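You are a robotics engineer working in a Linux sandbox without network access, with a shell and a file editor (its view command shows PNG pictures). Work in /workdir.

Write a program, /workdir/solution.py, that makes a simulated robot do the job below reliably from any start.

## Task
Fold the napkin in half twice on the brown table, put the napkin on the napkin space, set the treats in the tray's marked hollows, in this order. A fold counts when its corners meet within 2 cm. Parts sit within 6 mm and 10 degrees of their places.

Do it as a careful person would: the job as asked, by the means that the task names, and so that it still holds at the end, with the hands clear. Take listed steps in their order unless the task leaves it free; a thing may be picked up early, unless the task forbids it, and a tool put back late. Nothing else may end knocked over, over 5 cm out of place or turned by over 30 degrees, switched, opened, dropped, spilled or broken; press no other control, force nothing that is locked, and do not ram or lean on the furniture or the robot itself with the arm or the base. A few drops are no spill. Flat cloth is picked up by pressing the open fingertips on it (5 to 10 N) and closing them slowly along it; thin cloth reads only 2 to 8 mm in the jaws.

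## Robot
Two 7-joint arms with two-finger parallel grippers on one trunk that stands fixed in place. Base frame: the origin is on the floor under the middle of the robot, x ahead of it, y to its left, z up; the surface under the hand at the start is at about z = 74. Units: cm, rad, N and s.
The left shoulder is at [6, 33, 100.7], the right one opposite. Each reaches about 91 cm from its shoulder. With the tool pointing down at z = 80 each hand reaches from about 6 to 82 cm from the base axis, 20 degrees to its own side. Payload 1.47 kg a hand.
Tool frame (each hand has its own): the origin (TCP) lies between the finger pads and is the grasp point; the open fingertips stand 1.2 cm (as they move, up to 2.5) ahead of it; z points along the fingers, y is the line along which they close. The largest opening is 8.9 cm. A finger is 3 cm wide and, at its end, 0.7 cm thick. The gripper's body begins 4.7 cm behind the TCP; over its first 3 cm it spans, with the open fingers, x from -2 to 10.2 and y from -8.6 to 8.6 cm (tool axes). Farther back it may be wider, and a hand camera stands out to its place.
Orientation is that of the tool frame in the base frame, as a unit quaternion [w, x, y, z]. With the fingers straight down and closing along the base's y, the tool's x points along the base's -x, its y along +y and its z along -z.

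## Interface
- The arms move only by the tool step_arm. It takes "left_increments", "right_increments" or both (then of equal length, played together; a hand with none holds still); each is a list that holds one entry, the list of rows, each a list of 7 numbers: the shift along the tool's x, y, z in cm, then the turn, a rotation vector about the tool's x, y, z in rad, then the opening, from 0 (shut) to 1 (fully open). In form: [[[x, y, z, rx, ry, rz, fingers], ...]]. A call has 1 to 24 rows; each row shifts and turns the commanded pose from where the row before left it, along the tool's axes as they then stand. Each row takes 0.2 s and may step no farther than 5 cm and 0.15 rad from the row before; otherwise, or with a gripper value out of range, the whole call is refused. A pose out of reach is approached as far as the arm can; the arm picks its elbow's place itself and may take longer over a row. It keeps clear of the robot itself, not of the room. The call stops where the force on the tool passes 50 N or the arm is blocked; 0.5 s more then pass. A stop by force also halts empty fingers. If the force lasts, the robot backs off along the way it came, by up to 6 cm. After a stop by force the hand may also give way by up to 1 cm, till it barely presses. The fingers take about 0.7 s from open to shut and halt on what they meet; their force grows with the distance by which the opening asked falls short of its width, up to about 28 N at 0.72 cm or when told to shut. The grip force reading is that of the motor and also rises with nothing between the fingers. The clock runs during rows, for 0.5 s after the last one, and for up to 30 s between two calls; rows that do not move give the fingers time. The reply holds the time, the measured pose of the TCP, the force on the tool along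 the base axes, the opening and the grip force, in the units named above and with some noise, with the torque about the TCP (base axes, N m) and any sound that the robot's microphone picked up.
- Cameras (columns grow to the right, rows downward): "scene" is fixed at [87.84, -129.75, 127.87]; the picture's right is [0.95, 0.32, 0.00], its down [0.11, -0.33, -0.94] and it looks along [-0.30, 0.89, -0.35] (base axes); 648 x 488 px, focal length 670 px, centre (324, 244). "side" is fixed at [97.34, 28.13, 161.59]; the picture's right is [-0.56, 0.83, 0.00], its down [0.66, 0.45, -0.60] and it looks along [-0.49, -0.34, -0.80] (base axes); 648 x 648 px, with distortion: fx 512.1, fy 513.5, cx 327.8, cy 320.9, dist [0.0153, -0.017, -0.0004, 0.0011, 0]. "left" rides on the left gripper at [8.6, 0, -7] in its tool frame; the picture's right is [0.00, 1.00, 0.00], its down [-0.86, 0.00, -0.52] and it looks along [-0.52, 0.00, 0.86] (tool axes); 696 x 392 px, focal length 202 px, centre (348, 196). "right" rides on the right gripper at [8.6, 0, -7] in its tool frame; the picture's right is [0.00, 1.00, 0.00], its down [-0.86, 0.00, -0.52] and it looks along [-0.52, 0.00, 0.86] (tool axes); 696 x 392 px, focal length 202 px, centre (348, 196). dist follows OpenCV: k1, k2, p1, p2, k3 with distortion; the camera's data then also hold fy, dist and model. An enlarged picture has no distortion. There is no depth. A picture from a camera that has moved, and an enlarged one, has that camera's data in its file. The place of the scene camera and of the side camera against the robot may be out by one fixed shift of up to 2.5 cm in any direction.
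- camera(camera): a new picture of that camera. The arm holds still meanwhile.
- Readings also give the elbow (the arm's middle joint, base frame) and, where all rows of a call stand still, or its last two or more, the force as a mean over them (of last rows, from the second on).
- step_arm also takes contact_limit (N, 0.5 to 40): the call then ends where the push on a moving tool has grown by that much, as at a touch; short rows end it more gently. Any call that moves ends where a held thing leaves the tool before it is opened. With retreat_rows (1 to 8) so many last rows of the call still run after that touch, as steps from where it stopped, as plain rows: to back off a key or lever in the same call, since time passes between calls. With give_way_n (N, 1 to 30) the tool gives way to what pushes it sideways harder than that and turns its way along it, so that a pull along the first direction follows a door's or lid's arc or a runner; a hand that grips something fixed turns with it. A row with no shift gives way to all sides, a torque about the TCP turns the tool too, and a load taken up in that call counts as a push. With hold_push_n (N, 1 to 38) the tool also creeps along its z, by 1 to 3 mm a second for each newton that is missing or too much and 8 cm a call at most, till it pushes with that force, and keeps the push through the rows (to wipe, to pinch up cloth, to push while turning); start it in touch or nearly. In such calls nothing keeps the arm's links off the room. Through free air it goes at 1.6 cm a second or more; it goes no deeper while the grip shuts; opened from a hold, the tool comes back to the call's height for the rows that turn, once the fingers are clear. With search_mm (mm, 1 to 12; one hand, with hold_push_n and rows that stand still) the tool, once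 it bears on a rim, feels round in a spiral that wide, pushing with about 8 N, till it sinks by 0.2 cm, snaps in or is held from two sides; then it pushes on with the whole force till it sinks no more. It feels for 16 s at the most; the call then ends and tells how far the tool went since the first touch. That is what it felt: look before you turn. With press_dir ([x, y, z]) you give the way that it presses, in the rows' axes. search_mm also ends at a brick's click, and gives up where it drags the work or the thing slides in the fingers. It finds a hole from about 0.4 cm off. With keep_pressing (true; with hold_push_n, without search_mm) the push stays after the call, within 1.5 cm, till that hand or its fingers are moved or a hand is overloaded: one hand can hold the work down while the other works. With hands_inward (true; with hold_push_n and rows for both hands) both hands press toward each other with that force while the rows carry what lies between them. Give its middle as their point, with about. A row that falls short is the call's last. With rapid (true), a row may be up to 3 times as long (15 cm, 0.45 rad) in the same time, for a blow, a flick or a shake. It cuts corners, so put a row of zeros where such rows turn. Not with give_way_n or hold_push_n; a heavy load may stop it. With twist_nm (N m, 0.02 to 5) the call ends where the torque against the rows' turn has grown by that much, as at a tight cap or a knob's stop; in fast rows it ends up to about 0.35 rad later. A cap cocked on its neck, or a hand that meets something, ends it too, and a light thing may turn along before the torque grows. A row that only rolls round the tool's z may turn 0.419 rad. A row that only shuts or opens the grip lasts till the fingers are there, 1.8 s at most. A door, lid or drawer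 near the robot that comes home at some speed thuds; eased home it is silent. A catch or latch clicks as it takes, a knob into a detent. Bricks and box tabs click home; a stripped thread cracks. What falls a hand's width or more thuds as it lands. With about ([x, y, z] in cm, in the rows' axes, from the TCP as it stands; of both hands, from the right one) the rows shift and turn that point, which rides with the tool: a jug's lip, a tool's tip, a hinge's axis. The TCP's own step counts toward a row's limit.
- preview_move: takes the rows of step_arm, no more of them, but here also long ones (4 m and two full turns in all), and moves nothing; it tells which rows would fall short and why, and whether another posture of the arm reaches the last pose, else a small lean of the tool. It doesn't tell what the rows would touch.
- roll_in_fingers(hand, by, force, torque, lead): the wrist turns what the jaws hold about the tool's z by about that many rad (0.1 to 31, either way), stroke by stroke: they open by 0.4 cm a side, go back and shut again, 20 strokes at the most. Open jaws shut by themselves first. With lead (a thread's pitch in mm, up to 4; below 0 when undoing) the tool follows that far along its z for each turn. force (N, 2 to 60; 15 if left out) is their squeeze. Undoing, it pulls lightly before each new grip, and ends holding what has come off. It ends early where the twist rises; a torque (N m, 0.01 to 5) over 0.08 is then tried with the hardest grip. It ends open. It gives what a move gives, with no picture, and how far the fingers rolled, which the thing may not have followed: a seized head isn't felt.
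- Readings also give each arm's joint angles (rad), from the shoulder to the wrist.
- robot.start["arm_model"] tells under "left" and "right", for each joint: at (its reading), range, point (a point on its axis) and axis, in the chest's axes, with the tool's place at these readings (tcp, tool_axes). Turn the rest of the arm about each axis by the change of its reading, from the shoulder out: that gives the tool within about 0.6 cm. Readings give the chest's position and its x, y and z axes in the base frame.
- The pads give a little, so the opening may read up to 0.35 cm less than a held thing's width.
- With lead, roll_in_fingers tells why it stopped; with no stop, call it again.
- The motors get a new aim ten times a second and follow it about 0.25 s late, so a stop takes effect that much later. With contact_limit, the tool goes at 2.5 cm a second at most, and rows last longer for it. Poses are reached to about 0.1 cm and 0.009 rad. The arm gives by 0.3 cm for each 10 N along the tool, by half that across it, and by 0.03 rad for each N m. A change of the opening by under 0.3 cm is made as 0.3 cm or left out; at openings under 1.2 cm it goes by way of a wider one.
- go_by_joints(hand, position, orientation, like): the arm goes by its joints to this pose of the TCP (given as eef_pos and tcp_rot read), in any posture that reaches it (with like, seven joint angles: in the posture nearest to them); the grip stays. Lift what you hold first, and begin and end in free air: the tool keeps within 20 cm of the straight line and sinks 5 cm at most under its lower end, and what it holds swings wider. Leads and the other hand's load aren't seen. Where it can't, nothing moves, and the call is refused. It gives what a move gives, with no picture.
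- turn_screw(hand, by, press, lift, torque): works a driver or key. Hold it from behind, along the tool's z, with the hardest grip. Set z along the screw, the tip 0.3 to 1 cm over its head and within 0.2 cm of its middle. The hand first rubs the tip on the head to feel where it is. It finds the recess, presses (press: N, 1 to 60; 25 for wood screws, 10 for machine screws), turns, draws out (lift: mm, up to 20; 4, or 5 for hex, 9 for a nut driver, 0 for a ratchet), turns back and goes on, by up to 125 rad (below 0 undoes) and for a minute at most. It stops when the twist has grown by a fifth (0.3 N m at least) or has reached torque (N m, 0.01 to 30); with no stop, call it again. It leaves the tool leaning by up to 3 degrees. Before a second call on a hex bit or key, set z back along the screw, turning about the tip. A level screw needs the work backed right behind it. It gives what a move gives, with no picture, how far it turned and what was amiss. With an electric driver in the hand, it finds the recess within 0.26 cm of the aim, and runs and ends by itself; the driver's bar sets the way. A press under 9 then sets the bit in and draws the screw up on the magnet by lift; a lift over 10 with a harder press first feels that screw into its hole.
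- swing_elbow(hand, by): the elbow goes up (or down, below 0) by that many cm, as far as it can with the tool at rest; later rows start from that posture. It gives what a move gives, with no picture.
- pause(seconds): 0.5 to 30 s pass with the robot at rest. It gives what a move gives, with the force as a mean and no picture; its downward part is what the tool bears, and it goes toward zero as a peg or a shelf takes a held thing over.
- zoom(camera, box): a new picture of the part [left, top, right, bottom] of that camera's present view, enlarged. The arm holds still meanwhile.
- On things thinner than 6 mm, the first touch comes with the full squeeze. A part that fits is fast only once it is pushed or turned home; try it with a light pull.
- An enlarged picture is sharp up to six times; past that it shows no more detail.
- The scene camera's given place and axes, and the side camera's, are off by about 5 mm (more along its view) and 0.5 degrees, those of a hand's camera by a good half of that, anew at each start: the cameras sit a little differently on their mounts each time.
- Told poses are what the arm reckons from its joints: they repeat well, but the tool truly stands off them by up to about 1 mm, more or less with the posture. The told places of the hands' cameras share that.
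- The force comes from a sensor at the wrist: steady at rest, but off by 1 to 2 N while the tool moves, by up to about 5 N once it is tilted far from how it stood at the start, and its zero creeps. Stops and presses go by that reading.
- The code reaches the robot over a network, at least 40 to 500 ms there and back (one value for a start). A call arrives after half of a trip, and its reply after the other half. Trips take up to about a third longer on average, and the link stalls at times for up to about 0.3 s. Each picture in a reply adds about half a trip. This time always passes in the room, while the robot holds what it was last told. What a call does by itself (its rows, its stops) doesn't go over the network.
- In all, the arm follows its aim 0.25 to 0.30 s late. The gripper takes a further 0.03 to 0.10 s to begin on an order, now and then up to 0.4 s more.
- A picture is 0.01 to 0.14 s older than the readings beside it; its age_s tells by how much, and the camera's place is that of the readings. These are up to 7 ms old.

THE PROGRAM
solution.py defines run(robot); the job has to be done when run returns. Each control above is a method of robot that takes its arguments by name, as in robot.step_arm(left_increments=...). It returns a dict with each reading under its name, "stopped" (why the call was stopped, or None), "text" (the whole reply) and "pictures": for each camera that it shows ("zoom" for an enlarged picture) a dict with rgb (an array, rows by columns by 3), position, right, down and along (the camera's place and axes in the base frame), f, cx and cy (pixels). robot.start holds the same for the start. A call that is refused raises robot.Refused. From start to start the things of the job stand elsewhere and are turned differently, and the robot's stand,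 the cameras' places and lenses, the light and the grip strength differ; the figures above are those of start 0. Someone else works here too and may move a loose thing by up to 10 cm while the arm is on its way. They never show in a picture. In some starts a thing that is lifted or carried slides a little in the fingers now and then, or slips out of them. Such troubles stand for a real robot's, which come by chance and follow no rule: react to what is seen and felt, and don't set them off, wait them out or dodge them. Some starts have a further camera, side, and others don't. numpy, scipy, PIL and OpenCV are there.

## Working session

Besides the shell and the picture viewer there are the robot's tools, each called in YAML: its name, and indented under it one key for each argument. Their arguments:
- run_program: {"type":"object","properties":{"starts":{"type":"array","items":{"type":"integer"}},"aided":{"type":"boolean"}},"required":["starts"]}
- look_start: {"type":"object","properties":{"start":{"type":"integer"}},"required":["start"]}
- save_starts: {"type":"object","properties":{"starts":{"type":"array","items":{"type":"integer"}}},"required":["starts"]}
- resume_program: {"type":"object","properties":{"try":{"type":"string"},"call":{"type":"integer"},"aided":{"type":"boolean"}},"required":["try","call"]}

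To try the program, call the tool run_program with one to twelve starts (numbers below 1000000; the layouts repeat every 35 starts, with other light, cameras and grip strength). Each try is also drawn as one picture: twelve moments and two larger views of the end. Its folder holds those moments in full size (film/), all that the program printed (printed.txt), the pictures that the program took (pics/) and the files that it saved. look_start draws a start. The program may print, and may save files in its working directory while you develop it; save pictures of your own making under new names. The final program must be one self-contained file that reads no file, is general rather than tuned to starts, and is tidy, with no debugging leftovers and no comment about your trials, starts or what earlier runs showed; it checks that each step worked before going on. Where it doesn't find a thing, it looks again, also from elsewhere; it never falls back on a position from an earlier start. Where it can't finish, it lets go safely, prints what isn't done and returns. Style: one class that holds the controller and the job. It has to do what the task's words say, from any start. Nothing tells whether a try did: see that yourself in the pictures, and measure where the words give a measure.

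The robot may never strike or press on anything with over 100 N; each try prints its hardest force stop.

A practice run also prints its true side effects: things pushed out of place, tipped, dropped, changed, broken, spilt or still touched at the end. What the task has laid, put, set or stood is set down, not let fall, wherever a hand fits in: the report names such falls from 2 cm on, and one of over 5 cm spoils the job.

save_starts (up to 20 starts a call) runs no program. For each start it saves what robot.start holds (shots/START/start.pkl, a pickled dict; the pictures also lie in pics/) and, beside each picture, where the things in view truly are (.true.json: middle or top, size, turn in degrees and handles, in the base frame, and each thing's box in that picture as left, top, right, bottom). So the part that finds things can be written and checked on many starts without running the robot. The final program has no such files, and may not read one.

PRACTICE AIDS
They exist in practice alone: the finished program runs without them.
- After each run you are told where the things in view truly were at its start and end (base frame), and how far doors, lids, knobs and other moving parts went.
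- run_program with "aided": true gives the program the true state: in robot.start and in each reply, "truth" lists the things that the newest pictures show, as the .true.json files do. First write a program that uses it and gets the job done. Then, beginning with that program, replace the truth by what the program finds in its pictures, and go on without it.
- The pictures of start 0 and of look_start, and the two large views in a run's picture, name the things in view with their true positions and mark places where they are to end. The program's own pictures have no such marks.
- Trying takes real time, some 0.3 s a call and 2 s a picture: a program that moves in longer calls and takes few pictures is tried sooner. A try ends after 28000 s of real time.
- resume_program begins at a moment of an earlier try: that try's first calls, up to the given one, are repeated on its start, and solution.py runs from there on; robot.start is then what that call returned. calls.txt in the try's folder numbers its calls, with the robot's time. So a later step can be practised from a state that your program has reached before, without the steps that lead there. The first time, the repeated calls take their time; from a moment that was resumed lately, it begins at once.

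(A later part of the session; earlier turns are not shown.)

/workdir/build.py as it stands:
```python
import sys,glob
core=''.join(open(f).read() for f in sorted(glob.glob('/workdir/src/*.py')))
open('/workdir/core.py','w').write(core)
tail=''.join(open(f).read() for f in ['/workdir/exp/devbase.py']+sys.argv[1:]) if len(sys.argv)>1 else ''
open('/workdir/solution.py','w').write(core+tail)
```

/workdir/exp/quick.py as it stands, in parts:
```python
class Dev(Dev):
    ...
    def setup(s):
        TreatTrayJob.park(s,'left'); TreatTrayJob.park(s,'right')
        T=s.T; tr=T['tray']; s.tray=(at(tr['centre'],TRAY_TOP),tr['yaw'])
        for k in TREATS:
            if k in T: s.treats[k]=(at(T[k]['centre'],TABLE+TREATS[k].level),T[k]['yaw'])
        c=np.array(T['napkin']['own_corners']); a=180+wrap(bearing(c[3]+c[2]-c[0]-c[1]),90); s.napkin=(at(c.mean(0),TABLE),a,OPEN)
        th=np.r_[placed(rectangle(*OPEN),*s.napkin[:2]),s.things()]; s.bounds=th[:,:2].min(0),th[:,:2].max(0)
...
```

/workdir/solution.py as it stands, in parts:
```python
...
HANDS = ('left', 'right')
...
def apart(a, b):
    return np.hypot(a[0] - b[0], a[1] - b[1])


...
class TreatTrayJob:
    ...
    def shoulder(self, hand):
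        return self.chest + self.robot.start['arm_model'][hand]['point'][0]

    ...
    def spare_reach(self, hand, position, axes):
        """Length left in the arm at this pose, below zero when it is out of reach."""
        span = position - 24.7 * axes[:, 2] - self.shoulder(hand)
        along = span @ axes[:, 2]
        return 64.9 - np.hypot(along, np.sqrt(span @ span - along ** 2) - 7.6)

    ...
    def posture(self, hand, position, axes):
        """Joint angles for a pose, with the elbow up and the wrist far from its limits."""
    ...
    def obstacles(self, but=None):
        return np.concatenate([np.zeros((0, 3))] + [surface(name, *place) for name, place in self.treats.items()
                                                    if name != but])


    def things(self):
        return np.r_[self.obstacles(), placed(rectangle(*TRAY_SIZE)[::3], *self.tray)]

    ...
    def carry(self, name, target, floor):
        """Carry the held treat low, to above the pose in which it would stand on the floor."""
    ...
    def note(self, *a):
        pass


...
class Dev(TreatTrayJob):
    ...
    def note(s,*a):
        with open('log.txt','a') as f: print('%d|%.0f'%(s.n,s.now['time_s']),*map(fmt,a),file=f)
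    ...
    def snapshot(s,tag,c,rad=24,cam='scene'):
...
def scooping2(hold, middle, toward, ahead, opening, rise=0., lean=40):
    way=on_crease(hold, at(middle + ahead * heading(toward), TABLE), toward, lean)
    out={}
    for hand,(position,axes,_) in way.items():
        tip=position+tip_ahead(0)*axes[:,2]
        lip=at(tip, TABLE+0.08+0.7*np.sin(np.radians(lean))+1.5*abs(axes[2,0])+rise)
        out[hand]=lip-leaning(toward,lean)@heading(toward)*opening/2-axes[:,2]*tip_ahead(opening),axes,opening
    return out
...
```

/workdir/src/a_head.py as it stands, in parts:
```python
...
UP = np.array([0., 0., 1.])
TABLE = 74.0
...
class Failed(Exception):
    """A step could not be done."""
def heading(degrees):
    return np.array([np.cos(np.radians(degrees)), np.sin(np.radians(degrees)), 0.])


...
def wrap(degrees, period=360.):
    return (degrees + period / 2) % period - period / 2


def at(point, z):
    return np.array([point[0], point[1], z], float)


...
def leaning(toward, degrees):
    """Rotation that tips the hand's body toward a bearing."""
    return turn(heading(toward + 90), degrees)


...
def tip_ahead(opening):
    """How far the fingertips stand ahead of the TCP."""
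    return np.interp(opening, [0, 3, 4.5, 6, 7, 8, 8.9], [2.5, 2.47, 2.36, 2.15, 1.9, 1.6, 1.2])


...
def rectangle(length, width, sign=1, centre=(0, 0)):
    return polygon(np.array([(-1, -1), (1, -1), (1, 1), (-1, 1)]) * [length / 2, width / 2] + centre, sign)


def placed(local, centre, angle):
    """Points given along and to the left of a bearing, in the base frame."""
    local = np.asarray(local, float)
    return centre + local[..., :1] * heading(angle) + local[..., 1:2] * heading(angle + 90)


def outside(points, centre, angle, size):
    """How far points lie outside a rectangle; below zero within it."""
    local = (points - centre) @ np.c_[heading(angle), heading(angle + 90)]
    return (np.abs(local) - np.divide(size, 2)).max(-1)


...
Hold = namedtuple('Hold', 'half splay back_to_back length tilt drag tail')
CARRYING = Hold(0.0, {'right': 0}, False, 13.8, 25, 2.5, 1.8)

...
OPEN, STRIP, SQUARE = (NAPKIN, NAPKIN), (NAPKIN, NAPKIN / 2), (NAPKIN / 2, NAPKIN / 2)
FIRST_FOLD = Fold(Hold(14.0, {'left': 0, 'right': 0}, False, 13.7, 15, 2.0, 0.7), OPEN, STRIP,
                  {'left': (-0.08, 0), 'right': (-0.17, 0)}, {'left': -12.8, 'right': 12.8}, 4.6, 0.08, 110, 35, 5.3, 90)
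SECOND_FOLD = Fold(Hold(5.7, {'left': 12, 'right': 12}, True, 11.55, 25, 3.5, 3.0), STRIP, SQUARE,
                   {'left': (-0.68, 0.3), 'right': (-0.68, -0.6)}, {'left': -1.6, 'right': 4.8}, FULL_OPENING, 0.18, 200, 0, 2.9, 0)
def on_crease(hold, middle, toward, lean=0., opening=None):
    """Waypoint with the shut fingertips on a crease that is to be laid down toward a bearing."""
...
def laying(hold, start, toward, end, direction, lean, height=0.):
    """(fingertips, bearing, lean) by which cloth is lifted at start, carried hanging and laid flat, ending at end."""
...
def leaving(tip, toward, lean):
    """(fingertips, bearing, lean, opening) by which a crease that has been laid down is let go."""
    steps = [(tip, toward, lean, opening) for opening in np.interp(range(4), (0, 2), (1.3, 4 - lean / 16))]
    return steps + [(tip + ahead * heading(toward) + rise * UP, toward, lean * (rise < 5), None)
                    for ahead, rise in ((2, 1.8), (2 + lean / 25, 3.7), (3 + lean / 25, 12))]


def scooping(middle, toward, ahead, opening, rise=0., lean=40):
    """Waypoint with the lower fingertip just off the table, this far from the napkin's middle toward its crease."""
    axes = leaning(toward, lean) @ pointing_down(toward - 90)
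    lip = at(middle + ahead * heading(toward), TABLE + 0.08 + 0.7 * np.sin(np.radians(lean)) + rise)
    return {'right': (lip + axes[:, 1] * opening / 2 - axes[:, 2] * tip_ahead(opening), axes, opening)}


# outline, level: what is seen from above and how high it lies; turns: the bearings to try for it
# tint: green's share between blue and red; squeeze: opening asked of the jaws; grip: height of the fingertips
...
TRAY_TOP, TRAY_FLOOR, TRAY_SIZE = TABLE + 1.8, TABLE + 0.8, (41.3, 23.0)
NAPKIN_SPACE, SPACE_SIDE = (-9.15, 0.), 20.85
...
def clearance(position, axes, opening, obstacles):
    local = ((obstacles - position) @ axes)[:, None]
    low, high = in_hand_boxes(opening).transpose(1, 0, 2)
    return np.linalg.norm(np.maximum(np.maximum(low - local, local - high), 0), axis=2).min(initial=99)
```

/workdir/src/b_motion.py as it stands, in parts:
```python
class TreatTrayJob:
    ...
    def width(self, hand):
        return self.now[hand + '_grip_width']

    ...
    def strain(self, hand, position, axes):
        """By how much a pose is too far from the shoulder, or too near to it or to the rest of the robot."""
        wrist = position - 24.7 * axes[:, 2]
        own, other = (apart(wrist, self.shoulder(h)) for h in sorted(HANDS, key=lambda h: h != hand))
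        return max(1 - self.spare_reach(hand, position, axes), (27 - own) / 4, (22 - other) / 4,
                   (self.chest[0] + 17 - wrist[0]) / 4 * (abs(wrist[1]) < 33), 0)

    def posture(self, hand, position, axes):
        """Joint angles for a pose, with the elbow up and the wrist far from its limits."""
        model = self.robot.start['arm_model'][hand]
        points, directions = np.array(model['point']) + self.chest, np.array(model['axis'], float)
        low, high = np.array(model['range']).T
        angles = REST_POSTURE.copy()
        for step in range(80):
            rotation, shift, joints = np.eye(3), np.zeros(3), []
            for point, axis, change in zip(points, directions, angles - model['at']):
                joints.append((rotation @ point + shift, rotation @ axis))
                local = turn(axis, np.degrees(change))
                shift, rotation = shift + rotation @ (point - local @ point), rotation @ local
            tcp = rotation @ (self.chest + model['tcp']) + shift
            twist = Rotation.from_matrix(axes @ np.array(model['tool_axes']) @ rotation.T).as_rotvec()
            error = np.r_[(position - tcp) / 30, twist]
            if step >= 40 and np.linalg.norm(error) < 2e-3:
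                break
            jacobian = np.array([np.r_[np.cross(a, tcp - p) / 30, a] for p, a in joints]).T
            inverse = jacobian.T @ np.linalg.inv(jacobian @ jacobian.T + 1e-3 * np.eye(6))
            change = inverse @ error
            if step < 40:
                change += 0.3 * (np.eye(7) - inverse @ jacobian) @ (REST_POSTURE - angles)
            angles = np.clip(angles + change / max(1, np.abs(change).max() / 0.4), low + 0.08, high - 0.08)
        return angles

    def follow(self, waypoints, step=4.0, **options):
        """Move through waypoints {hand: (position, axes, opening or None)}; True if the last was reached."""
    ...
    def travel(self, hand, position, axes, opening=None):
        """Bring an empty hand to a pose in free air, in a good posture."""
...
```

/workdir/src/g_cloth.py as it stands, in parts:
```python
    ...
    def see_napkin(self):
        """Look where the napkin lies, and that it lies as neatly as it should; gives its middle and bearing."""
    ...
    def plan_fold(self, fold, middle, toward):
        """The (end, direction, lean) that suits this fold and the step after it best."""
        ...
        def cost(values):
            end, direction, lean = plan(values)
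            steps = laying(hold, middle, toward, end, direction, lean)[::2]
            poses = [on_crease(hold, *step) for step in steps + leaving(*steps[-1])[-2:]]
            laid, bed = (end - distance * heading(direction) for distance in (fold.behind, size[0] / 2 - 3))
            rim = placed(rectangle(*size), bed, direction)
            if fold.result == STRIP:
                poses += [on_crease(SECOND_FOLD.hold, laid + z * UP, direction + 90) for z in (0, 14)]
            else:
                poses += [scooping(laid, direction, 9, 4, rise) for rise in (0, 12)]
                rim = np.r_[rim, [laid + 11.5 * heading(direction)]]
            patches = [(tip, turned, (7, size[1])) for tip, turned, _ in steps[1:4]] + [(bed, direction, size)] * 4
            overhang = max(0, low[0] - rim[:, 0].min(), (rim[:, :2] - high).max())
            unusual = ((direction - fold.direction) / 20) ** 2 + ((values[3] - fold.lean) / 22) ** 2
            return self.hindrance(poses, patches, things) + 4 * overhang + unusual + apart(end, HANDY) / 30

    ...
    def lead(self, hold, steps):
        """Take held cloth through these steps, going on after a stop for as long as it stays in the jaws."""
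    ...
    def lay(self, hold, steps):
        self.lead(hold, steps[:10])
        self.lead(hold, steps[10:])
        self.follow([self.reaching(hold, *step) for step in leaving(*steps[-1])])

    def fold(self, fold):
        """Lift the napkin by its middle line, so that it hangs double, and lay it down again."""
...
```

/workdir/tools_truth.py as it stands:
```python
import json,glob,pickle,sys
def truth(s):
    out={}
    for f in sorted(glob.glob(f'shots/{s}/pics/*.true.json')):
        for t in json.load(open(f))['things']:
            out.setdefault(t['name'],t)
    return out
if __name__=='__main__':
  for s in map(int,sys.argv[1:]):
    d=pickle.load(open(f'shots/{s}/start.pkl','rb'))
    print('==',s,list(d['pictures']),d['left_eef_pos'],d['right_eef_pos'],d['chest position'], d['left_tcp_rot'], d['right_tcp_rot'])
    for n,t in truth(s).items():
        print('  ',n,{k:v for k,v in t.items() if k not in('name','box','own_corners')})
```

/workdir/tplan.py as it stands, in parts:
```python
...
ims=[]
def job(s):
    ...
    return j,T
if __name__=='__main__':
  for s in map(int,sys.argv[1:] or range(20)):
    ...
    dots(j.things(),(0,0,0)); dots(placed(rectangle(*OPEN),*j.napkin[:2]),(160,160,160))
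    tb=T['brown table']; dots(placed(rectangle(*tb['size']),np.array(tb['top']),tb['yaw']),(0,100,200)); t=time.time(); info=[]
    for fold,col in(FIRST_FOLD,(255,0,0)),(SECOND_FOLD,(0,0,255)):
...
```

View /workdir/runs/036_start0/sheet.png

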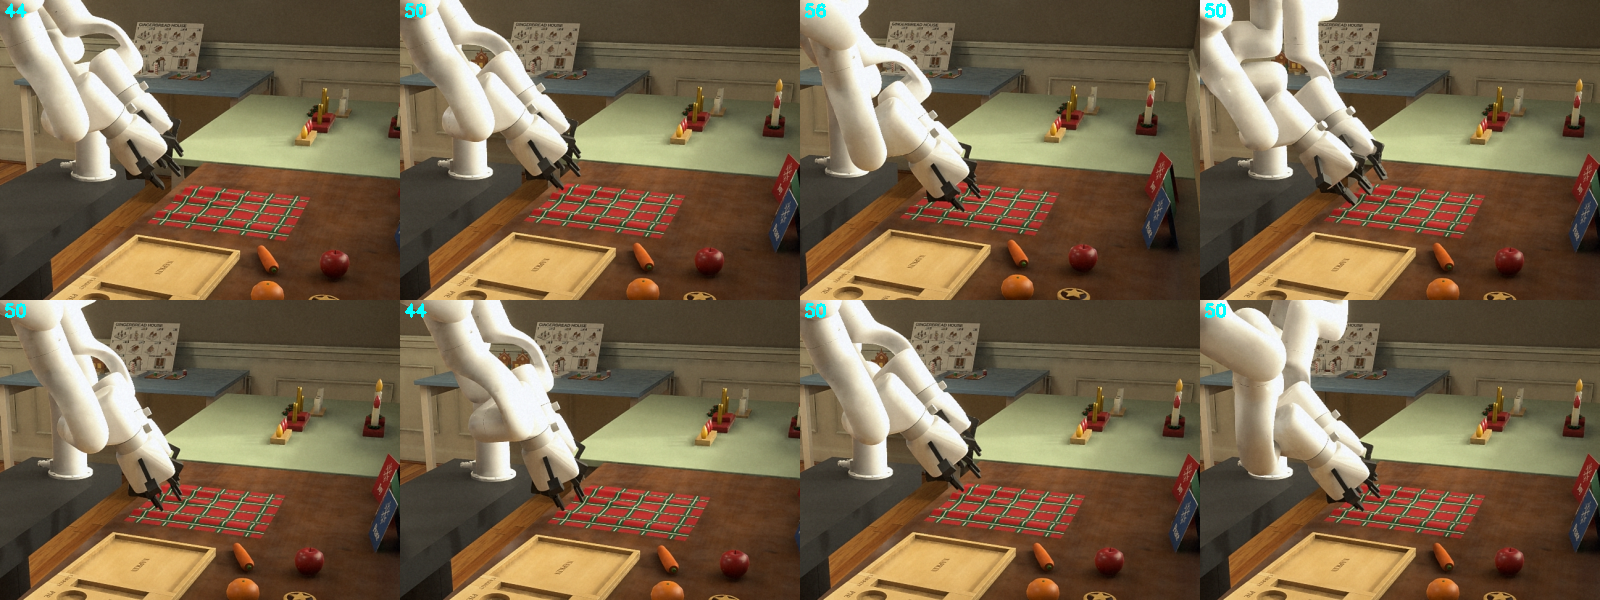

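```bash
cd /workdir && python - <<'E'
import sys; sys.argv=['x']
import tplan, solution as S, numpy as np, kin
from solution import *
j,T=tplan.job(0); j.__class__=S.Dev; j.note=lambda *a:0
A={h:kin.Arm(j.robot.start['arm_model'][h],j.chest) for h in HANDS}
for mx,my,toward,half,sp,lean in [(44.5,12,200,5.4,12,40),(50,12,200,5.4,12,40),(56,12,200,5.4,12,40),(50,12,180,5.4,12,40),(50,12,200,5.4,12,30),(44.5,12,200,5.4,12,25),(50,12,200,6.4,12,40),(50,12,200,5.4,20,40)]:
    C=j.carry._replace(half=half,splay={'left':sp,'right':sp}); m=np.array([mx,my,74.]); o=[]
    for r in 8,3,0:
        p,R,_=scooping2(C,m,toward,9,4,r,lean)['left']; q=j.posture('left',p,R); w=p-24.7*R[:,2]
        o.append('r%d ext %.1f hor %.1f q4 %.2f q6 %.2f'%(r,64.9-j.spare_reach('left',p,R),apart(w,j.shoulder('left')),q[3],q[5]))
    print((mx,my,toward,half,sp,lean),*o,sep=' | ')
for q in [(0.10,-0.66,0.66,3.07,-0.39,0.12,2.99),(-0.34,-0.53,1.11,2.95,0.18,-0.04,2.50),(-0.17,-0.36,0.86,3.02,-0.25,-0.05,2.85),(-0.28,-0.53,1.02,2.97,0.22,-0.02,2.43),(0.82,0.15,-0.30,3.02,0.15,-0.73,1.89)]:
    p,R,P,_=A['left'].fk(np.array(q)); print(q[3],'ext %.1f'%(64.9-j.spare_reach('left',p,R)),'wrist',P[5].round(1),P[6].round(1),np.linalg.norm(P[5]-j.shoulder('left')).round(1))
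E
```

```text
(44.5, 12, 200, 5.4, 12, 40) | r8 ext 15.3 hor 22.3 q4 3.00 q6 0.17 | r3 ext 15.6 hor 22.3 q4 2.99 q6 -0.29 | r0 ext 16.4 hor 22.3 q4 2.87 q6 -0.92
(50, 12, 200, 5.4, 12, 40) | r8 ext 18.9 hor 25.7 q4 2.82 q6 -0.04 | r3 ext 19.3 hor 25.7 q4 2.78 q6 -0.78 | r0 ext 20.1 hor 25.7 q4 2.78 q6 -0.88
(56, 12, 200, 5.4, 12, 40) | r8 ext 23.5 hor 30.0 q4 2.73 q6 -0.22 | r3 ext 24.0 hor 30.0 q4 2.64 q6 -0.72 | r0 ext 24.7 hor 30.0 q4 2.63 q6 -0.80
(50, 12, 180, 5.4, 12, 40) | r8 ext 16.2 hor 21.9 q4 3.05 q6 -0.47 | r3 ext 17.4 hor 21.9 q4 3.01 q6 -0.77 | r0 ext 18.6 hor 21.9 q4 2.96 q6 -0.94
(50, 12, 200, 5.4, 12, 30) | r8 ext 20.7 hor 27.4 q4 2.83 q6 0.10 | r3 ext 20.7 hor 27.4 q4 2.87 q6 -0.23 | r0 ext 21.2 hor 27.4 q4 2.76 q6 -0.58
(44.5, 12, 200, 5.4, 12, 25) | r8 ext 17.7 hor 24.3 q4 2.95 q6 0.28 | r3 ext 17.3 hor 24.3 q4 2.93 q6 -0.07 | r0 ext 17.7 hor 24.3 q4 2.99 q6 -0.27
(50, 12, 200, 6.4, 12, 40) | r8 ext 18.0 hor 24.7 q4 2.85 q6 -0.10 | r3 ext 18.4 hor 24.7 q4 2.82 q6 -0.78 | r0 ext 19.3 hor 24.7 q4 2.81 q6 -0.89
(50, 12, 200, 5.4, 20, 40) | r8 ext 16.6 hor 22.6 q4 2.93 q6 -0.61 | r3 ext 17.6 hor 22.6 q4 2.93 q6 -0.88 | r0 ext 18.7 hor 22.6 q4 2.89 q6 -1.04
3.07 ext 15.7 wrist [ 17.3  22.4 104.8] [25.8 15.5 99.1] 16.0
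2.95 ext 19.5 wrist [ 20.2  19.6 102.6] [30.9 15.1 98.7] 19.6
3.02 ext 17.3 wrist [ 19.8  22.2 101.1] [28.  15.5 94.9] 17.5
2.97 ext 18.9 wrist [ 20.1  20.4 103. ] [31.1 16.4 99.1] 19.0
3.02 ext 17.4 wrist [20.3 25.1 94.6] [31.6 20.8 92.2] 17.5
```

```bash
cd /workdir
python - <<'E'
p='src/b_motion.py'; s=open(p).read()
old=s[s.index("        wrist = position - 24.7 * axes[:, 2]\n        own"):s.index("    def posture")]
new='''        wrist, spare = position - 24.7 * axes[:, 2], self.spare_reach(hand, position, axes)
        other = apart(wrist, self.shoulder(HANDS[hand == 'left']))
        return max(1 - spare, (spare - 42) / 2, (22 - other) / 4,
                   (self.chest[0] + 17 - wrist[0]) / 4 * (abs(wrist[1]) < 33), 0)

'''
s=s.replace(old,new); open(p,'w').write(s)
p='src/a_head.py'; s=open(p).read()
old=s[s.index("def scooping("):s.index("# outline, level: what is seen")]
new='''def scooping(middle, toward, ahead, opening, rise=0., lean=None):
    """Waypoint with the lower fingertips just off the table, this far from the napkin's middle toward its crease."""
    lean = SCOOP_LEAN if lean is None else lean
    waypoint, lower = {}, leaning(toward, lean) @ heading(toward)
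    for hand, (position, axes, _) in on_crease(CARRYING, middle + ahead * heading(toward), toward, lean).items():
        lip = at(position + tip_ahead(0) * axes[:, 2], TABLE + 0.08 - 0.7 * lower[2] + 1.5 * abs(axes[2, 0]) + rise)
        waypoint[hand] = lip - lower * opening / 2 - axes[:, 2] * tip_ahead(opening), axes, opening
    return waypoint


'''
s=s.replace(old,new).replace("CARRYING = Hold(0.0, {'right': 0}, False, 13.8, 25, 2.5, 1.8)","CARRYING = Hold(5.5, {'left': 12, 'right': 12}, True, 13.8, 25, 2.5, 1.8)\nSCOOP_LEAN = 35")
open(p,'w').write(s)
E
cat > exp/two.py <<'E'
class Dev(Dev):
    depth=3.2; endlean=10; side=.45
    def reaching(self, hold, *step):
        splay=dict(hold.splay)
        for hand in splay:
            for more in range(7):
                if self.spare_reach(hand,*on_crease(hold._replace(splay=splay),*step)[hand][:2])>0.9: break
                if hand=='right' or hold.back_to_back: splay[hand]+=2
        return on_crease(hold._replace(splay=splay),*step)
    def plan_transfer(self, start, toward):
        C=CARRYING
        space, treats = at(placed(NAPKIN_SPACE, *self.tray), TRAY_FLOOR), self.obstacles()
        direction = 135 + wrap(self.tray[1] - 45, 180)
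        end = placed((4.6, 0), space, direction)
        path = laying(C, start, toward, end, direction, self.endlean)[1:10]
        under = np.min([outside(treats, tip, turned, (8, 18)) for tip, turned, _ in path], axis=0) < 1
        height = treats[under, 2].max(initial=TRAY_TOP) + C.length + 2.5
        return laying(C, start, toward, end, direction, self.endlean, height)
    def scoop(self, depth):
        middle, toward = self.napkin[:2]; middle=placed((0,self.side),middle,toward)
        hover=on_crease(CARRYING._replace(half=11),placed((7,0),middle,toward)+13*UP,toward,0,4)
        if not all([self.travel(h,*hover[h]) for h in HANDS]): return False
        if not self.follow([scooping(middle, toward, 9, 4, rise) for rise in (3, 0)]): return False
        self.snapshot('scoop',middle,14)
        self.follow([scooping(middle, toward, 8 - depth, opening) for opening in (*np.linspace(4, 0, 9), 0, 0)], step=0.7)
        self.note('scoop', self.width('left'),self.width('right')); self.snapshot('scoop',middle,14)
        if min(map(self.width,HANDS)) > 0.175: return True
        self.follow([scooping(middle, toward, 8 - depth, opening) for opening in (1, 2, 3)]
                    + [scooping(middle, toward, 10, 3, rise) for rise in (0.5, 4)], step=2)
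        return False
    def move_napkin(self):
        C=CARRYING
        for attempt in range(3):
            middle, toward = self.see_napkin()
            if self.scoop(self.depth+.4*attempt): break
        else: raise Failed('no scoop')
        middle=placed((0,self.side),middle,toward)
        steps = self.plan_transfer(placed((-2, 0), middle, toward), toward)
        self.lead(C, [(middle + 8 * UP, toward, 0), steps[0]])
        self.lay(C, steps)
        self.napkin = at(placed(NAPKIN_SPACE, *self.tray), TRAY_FLOOR + 0.2), steps[-1][1], SQUARE
        self.see_napkin()
        self.note('landed',(np.array(self.T['napkin']['centre'])-placed(NAPKIN_SPACE,*self.tray))@np.c_[heading(steps[-1][1]),heading(steps[-1][1]+90)])
    def park(s,h): pass
E
cat > exp/varB.py <<'E'
@guarded
def run(j):
    global SCOOP_LEAN
    k=j.start_no//35%2; SCOOP_LEAN=(27,38)[k]; j.note('VAR',SCOOP_LEAN)
    j.setup(); j.fold(FIRST_FOLD); j.fold(SECOND_FOLD); j.move_napkin(); print(SCOOP_LEAN,*j.gaps)
E
sed -i 's/poses += \[scooping(laid, direction, 9, 4, rise) for rise in (0, 12)\]/poses += [scooping(laid, direction, 9, 4, rise) for rise in (0, 3)]/' src/g_cloth.py
python build.py exp/quick.py exp/two.py exp/varB.py && cat > tplan2.py <<'E'
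import sys
import tplan, solution as S, numpy as np, cv2
from solution import *
from multiprocessing import Pool
S.SCOOP_LEAN=int(sys.argv[1])
def one(s):
    j,T=tplan.job(s); j.__class__=S.Dev; out=[]; j.note=lambda *a: out.append(a[1:]); info=[]
    im=np.full((400,400,3),255,'uint8'); px=lambda P:np.c_[200-np.array(P)[...,1].ravel()*3.2,400-(np.array(P)[...,0].ravel()-5)*3.2].astype(int)
    def dots(P,c):
        for p in px(P): cv2.circle(im,tuple(map(int,p)),1,c,-1)
    dots(j.things(),(0,0,0)); dots(placed(rectangle(*OPEN),*j.napkin[:2]),(160,160,160))
    tb=T['brown table']; dots(placed(rectangle(*tb['size']),np.array(tb['top']),tb['yaw']),(0,100,200))
    def rep(W):
        sp=np.array([[j.spare_reach(h,*w[h][:2]) for h in HANDS] for w in W])
        return 'far %.0f %.0f near %.0f %.0f room %.1f'%(*sp.min(0),*(64.9-sp.max(0)),min(clearance(*w[h][:2],5,j.things()[j.things()[:,2]!=TRAY_TOP] if W is WT else j.things()) for w in W for h in w))
    WT=None
    for fold,col in(FIRST_FOLD,(255,0,0)),(SECOND_FOLD,(0,0,255)):
        middle,toward=j.napkin[:2]; hold=fold.hold; end,d,lean=j.plan_fold(fold,middle,toward)
        st=laying(hold,middle,toward,end,d,lean); W=[j.reaching(hold,middle,toward)]+[j.reaching(hold,*x) for x in st]
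        j.napkin=(end-fold.behind*heading(d),d+fold.quarter,fold.result); dots(placed(rectangle(*fold.result),*j.napkin[:2]),col)
        if fold.result==SQUARE: W+=[scooping(*j.napkin[:2],9,4,r) for r in (0,3)]
        for w in W: dots([w[h][0] for h in w],col)
        info.append('%.1f %s %s'%(out[-1][0],out[-1][1].round().astype(int),rep(W)))
    st=j.plan_transfer(*j.napkin[:2]); WT=[j.reaching(CARRYING,*x) for x in st+leaving(*st[-1])]
    for w in WT: dots([w[h][0] for h in w],(0,160,0))
    cv2.putText(im,str(s),(4,102),0,.8,(0,0,0),2)
    return im[80:],' | '.join([str(s)]+info+[rep(WT)])
if __name__=='__main__':
    R=Pool(2).map(one,list(map(int,sys.argv[2:])) or range(20)); ims=[r[0] for r in R]
    for r in R: print(r[1])
    ims+=[ims[0]*0]*(-len(ims)%5); cv2.imwrite('v/m.png',np.vstack([np.hstack(ims[i:i+5]) for i in range(0,len(ims),5)]))
E
time python tplan2.py 38
```

```text
0 | 0.3 [ 50  17 110  36] far 6 7 near 37 43 room 11.9 | 0.3 [ 48   7 202   1] far 23 7 near 23 29 room 2.6 | far 7 12 near 40 22 room 9.9
1 | 3.6 [ 51  30 108   9] far 8 3 near 47 52 room 2.7 | 0.8 [ 42   7 214   1] far 27 2 near 23 26 room 1.8 | far 5 11 near 38 23 room 4.7
2 | 1.2 [ 45  29 111  18] far 13 4 near 39 50 room 5.6 | 3.3 [ 52  28 168  -3] far 15 1 near 23 52 room 2.1 | far 17 2 near 34 18 room 1.6
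3 | 0.4 [ 48  21 112  35] far 9 4 near 31 46 room 9.5 | 1.9 [ 48   8 206   1] far 25 5 near 23 31 room 0.4 | far 15 10 near 37 18 room 10.5
4 | 0.3 [ 47  19 109  34] far 9 6 near 38 43 room 9.5 | 0.3 [ 50  10 201  -1] far 22 5 near 23 33 room 2.0 | far 14 9 near 39 17 room 9.0
5 | 1.8 [ 57  25 107  13] far 2 3 near 49 52 room 6.0 | 1.0 [ 53  10 186  -6] far 16 1 near 23 35 room 2.0 | far 9 9 near 42 29 room 9.8
6 | 0.8 [ 46  27 111  23] far 12 3 near 36 48 room 7.5 | 1.6 [ 55  17 183 -13] far 14 2 near 23 41 room 2.0 | far 1 2 near 51 23 room 10.5
7 | 0.3 [ 49  17 112  35] far 7 2 near 38 44 room 12.4 | 0.3 [ 47   6 202   0] far 24 7 near 23 28 room 2.2 | far 10 13 near 39 20 room 11.6
8 | 2.4 [ 46  30 114  18] far 12 1 near 41 51 room 11.6 | 2.1 [ 54  16 186 -20] far 15 1 near 23 40 room 2.0 | far 18 4 near 31 21 room 12.3
9 | 0.1 [ 45  11 109  34] far 8 14 near 31 37 room 11.1 | 0.3 [ 47   6 201   0] far 24 10 near 23 28 room 2.2 | far 7 9 near 43 16 room 4.5
10 | 0.5 [ 52  22 113  32] far 6 1 near 46 49 room 6.6 | 0.3 [ 51  11 204   0] far 22 2 near 23 34 room 2.2 | far 3 6 near 42 25 room 5.6
11 | 0.6 [ 50  24 113  29] far 8 3 near 45 50 room 10.8 | 0.7 [ 54  14 194  -9] far 17 1 near 23 38 room 2.3 | far 12 5 near 41 22 room 7.4
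12 | 20.9 [ 48  35 108   1] far 12 1 near 37 55 room 6.8 | 3.4 [ 52  24 167   1] far 14 1 near 23 49 room 2.6 | far 17 5 near 27 28 room 13.3
13 | 0.2 [ 47  16 110  33] far 9 10 near 33 41 room 10.4 | 0.3 [ 47   6 202   1] far 25 9 near 23 28 room 2.2 | far 9 9 near 42 16 room 4.6
14 | 0.3 [ 47  18 108  34] far 9 6 near 37 43 room 11.1 | 0.3 [ 51  11 200  -1] far 21 4 near 23 34 room 2.5 | far 10 4 near 40 19 room 5.6
15 | 0.1 [ 45  11 110  32] far 9 16 near 27 33 room 5.7 | 0.3 [ 46   6 202   0] far 25 10 near 23 27 room 2.7 | far 1 10 near 43 19 room 6.9
16 | 0.5 [ 49  24 114  32] far 9 4 near 31 48 room 11.1 | 0.7 [ 54  13 196 -12] far 18 1 near 23 37 room 2.0 | far 14 5 near 37 20 room 12.5
17 | 0.3 [ 49  15 111  35] far 6 9 near 38 42 room 11.7 | 0.3 [ 47   6 201   0] far 24 8 near 23 28 room 2.6 | far 10 13 near 39 20 room 8.7
18 | 1.3 [ 46  31 119  20] far 13 3 near 27 50 room 10.7 | 5.8 [ 47  11 215   0] far 28 1 near 23 33 room 0.0 | far 23 7 near 30 17 room 12.1
19 | 0.2 [ 49  13 110  35] far 5 11 near 39 41 room 11.4 | 0.3 [ 46   6 201   0] far 24 9 near 23 27 room 2.3 | far 8 13 near 39 20 room 11.2
real	1m0.887s
user	1m50.201s
sys	0m0.245s
```

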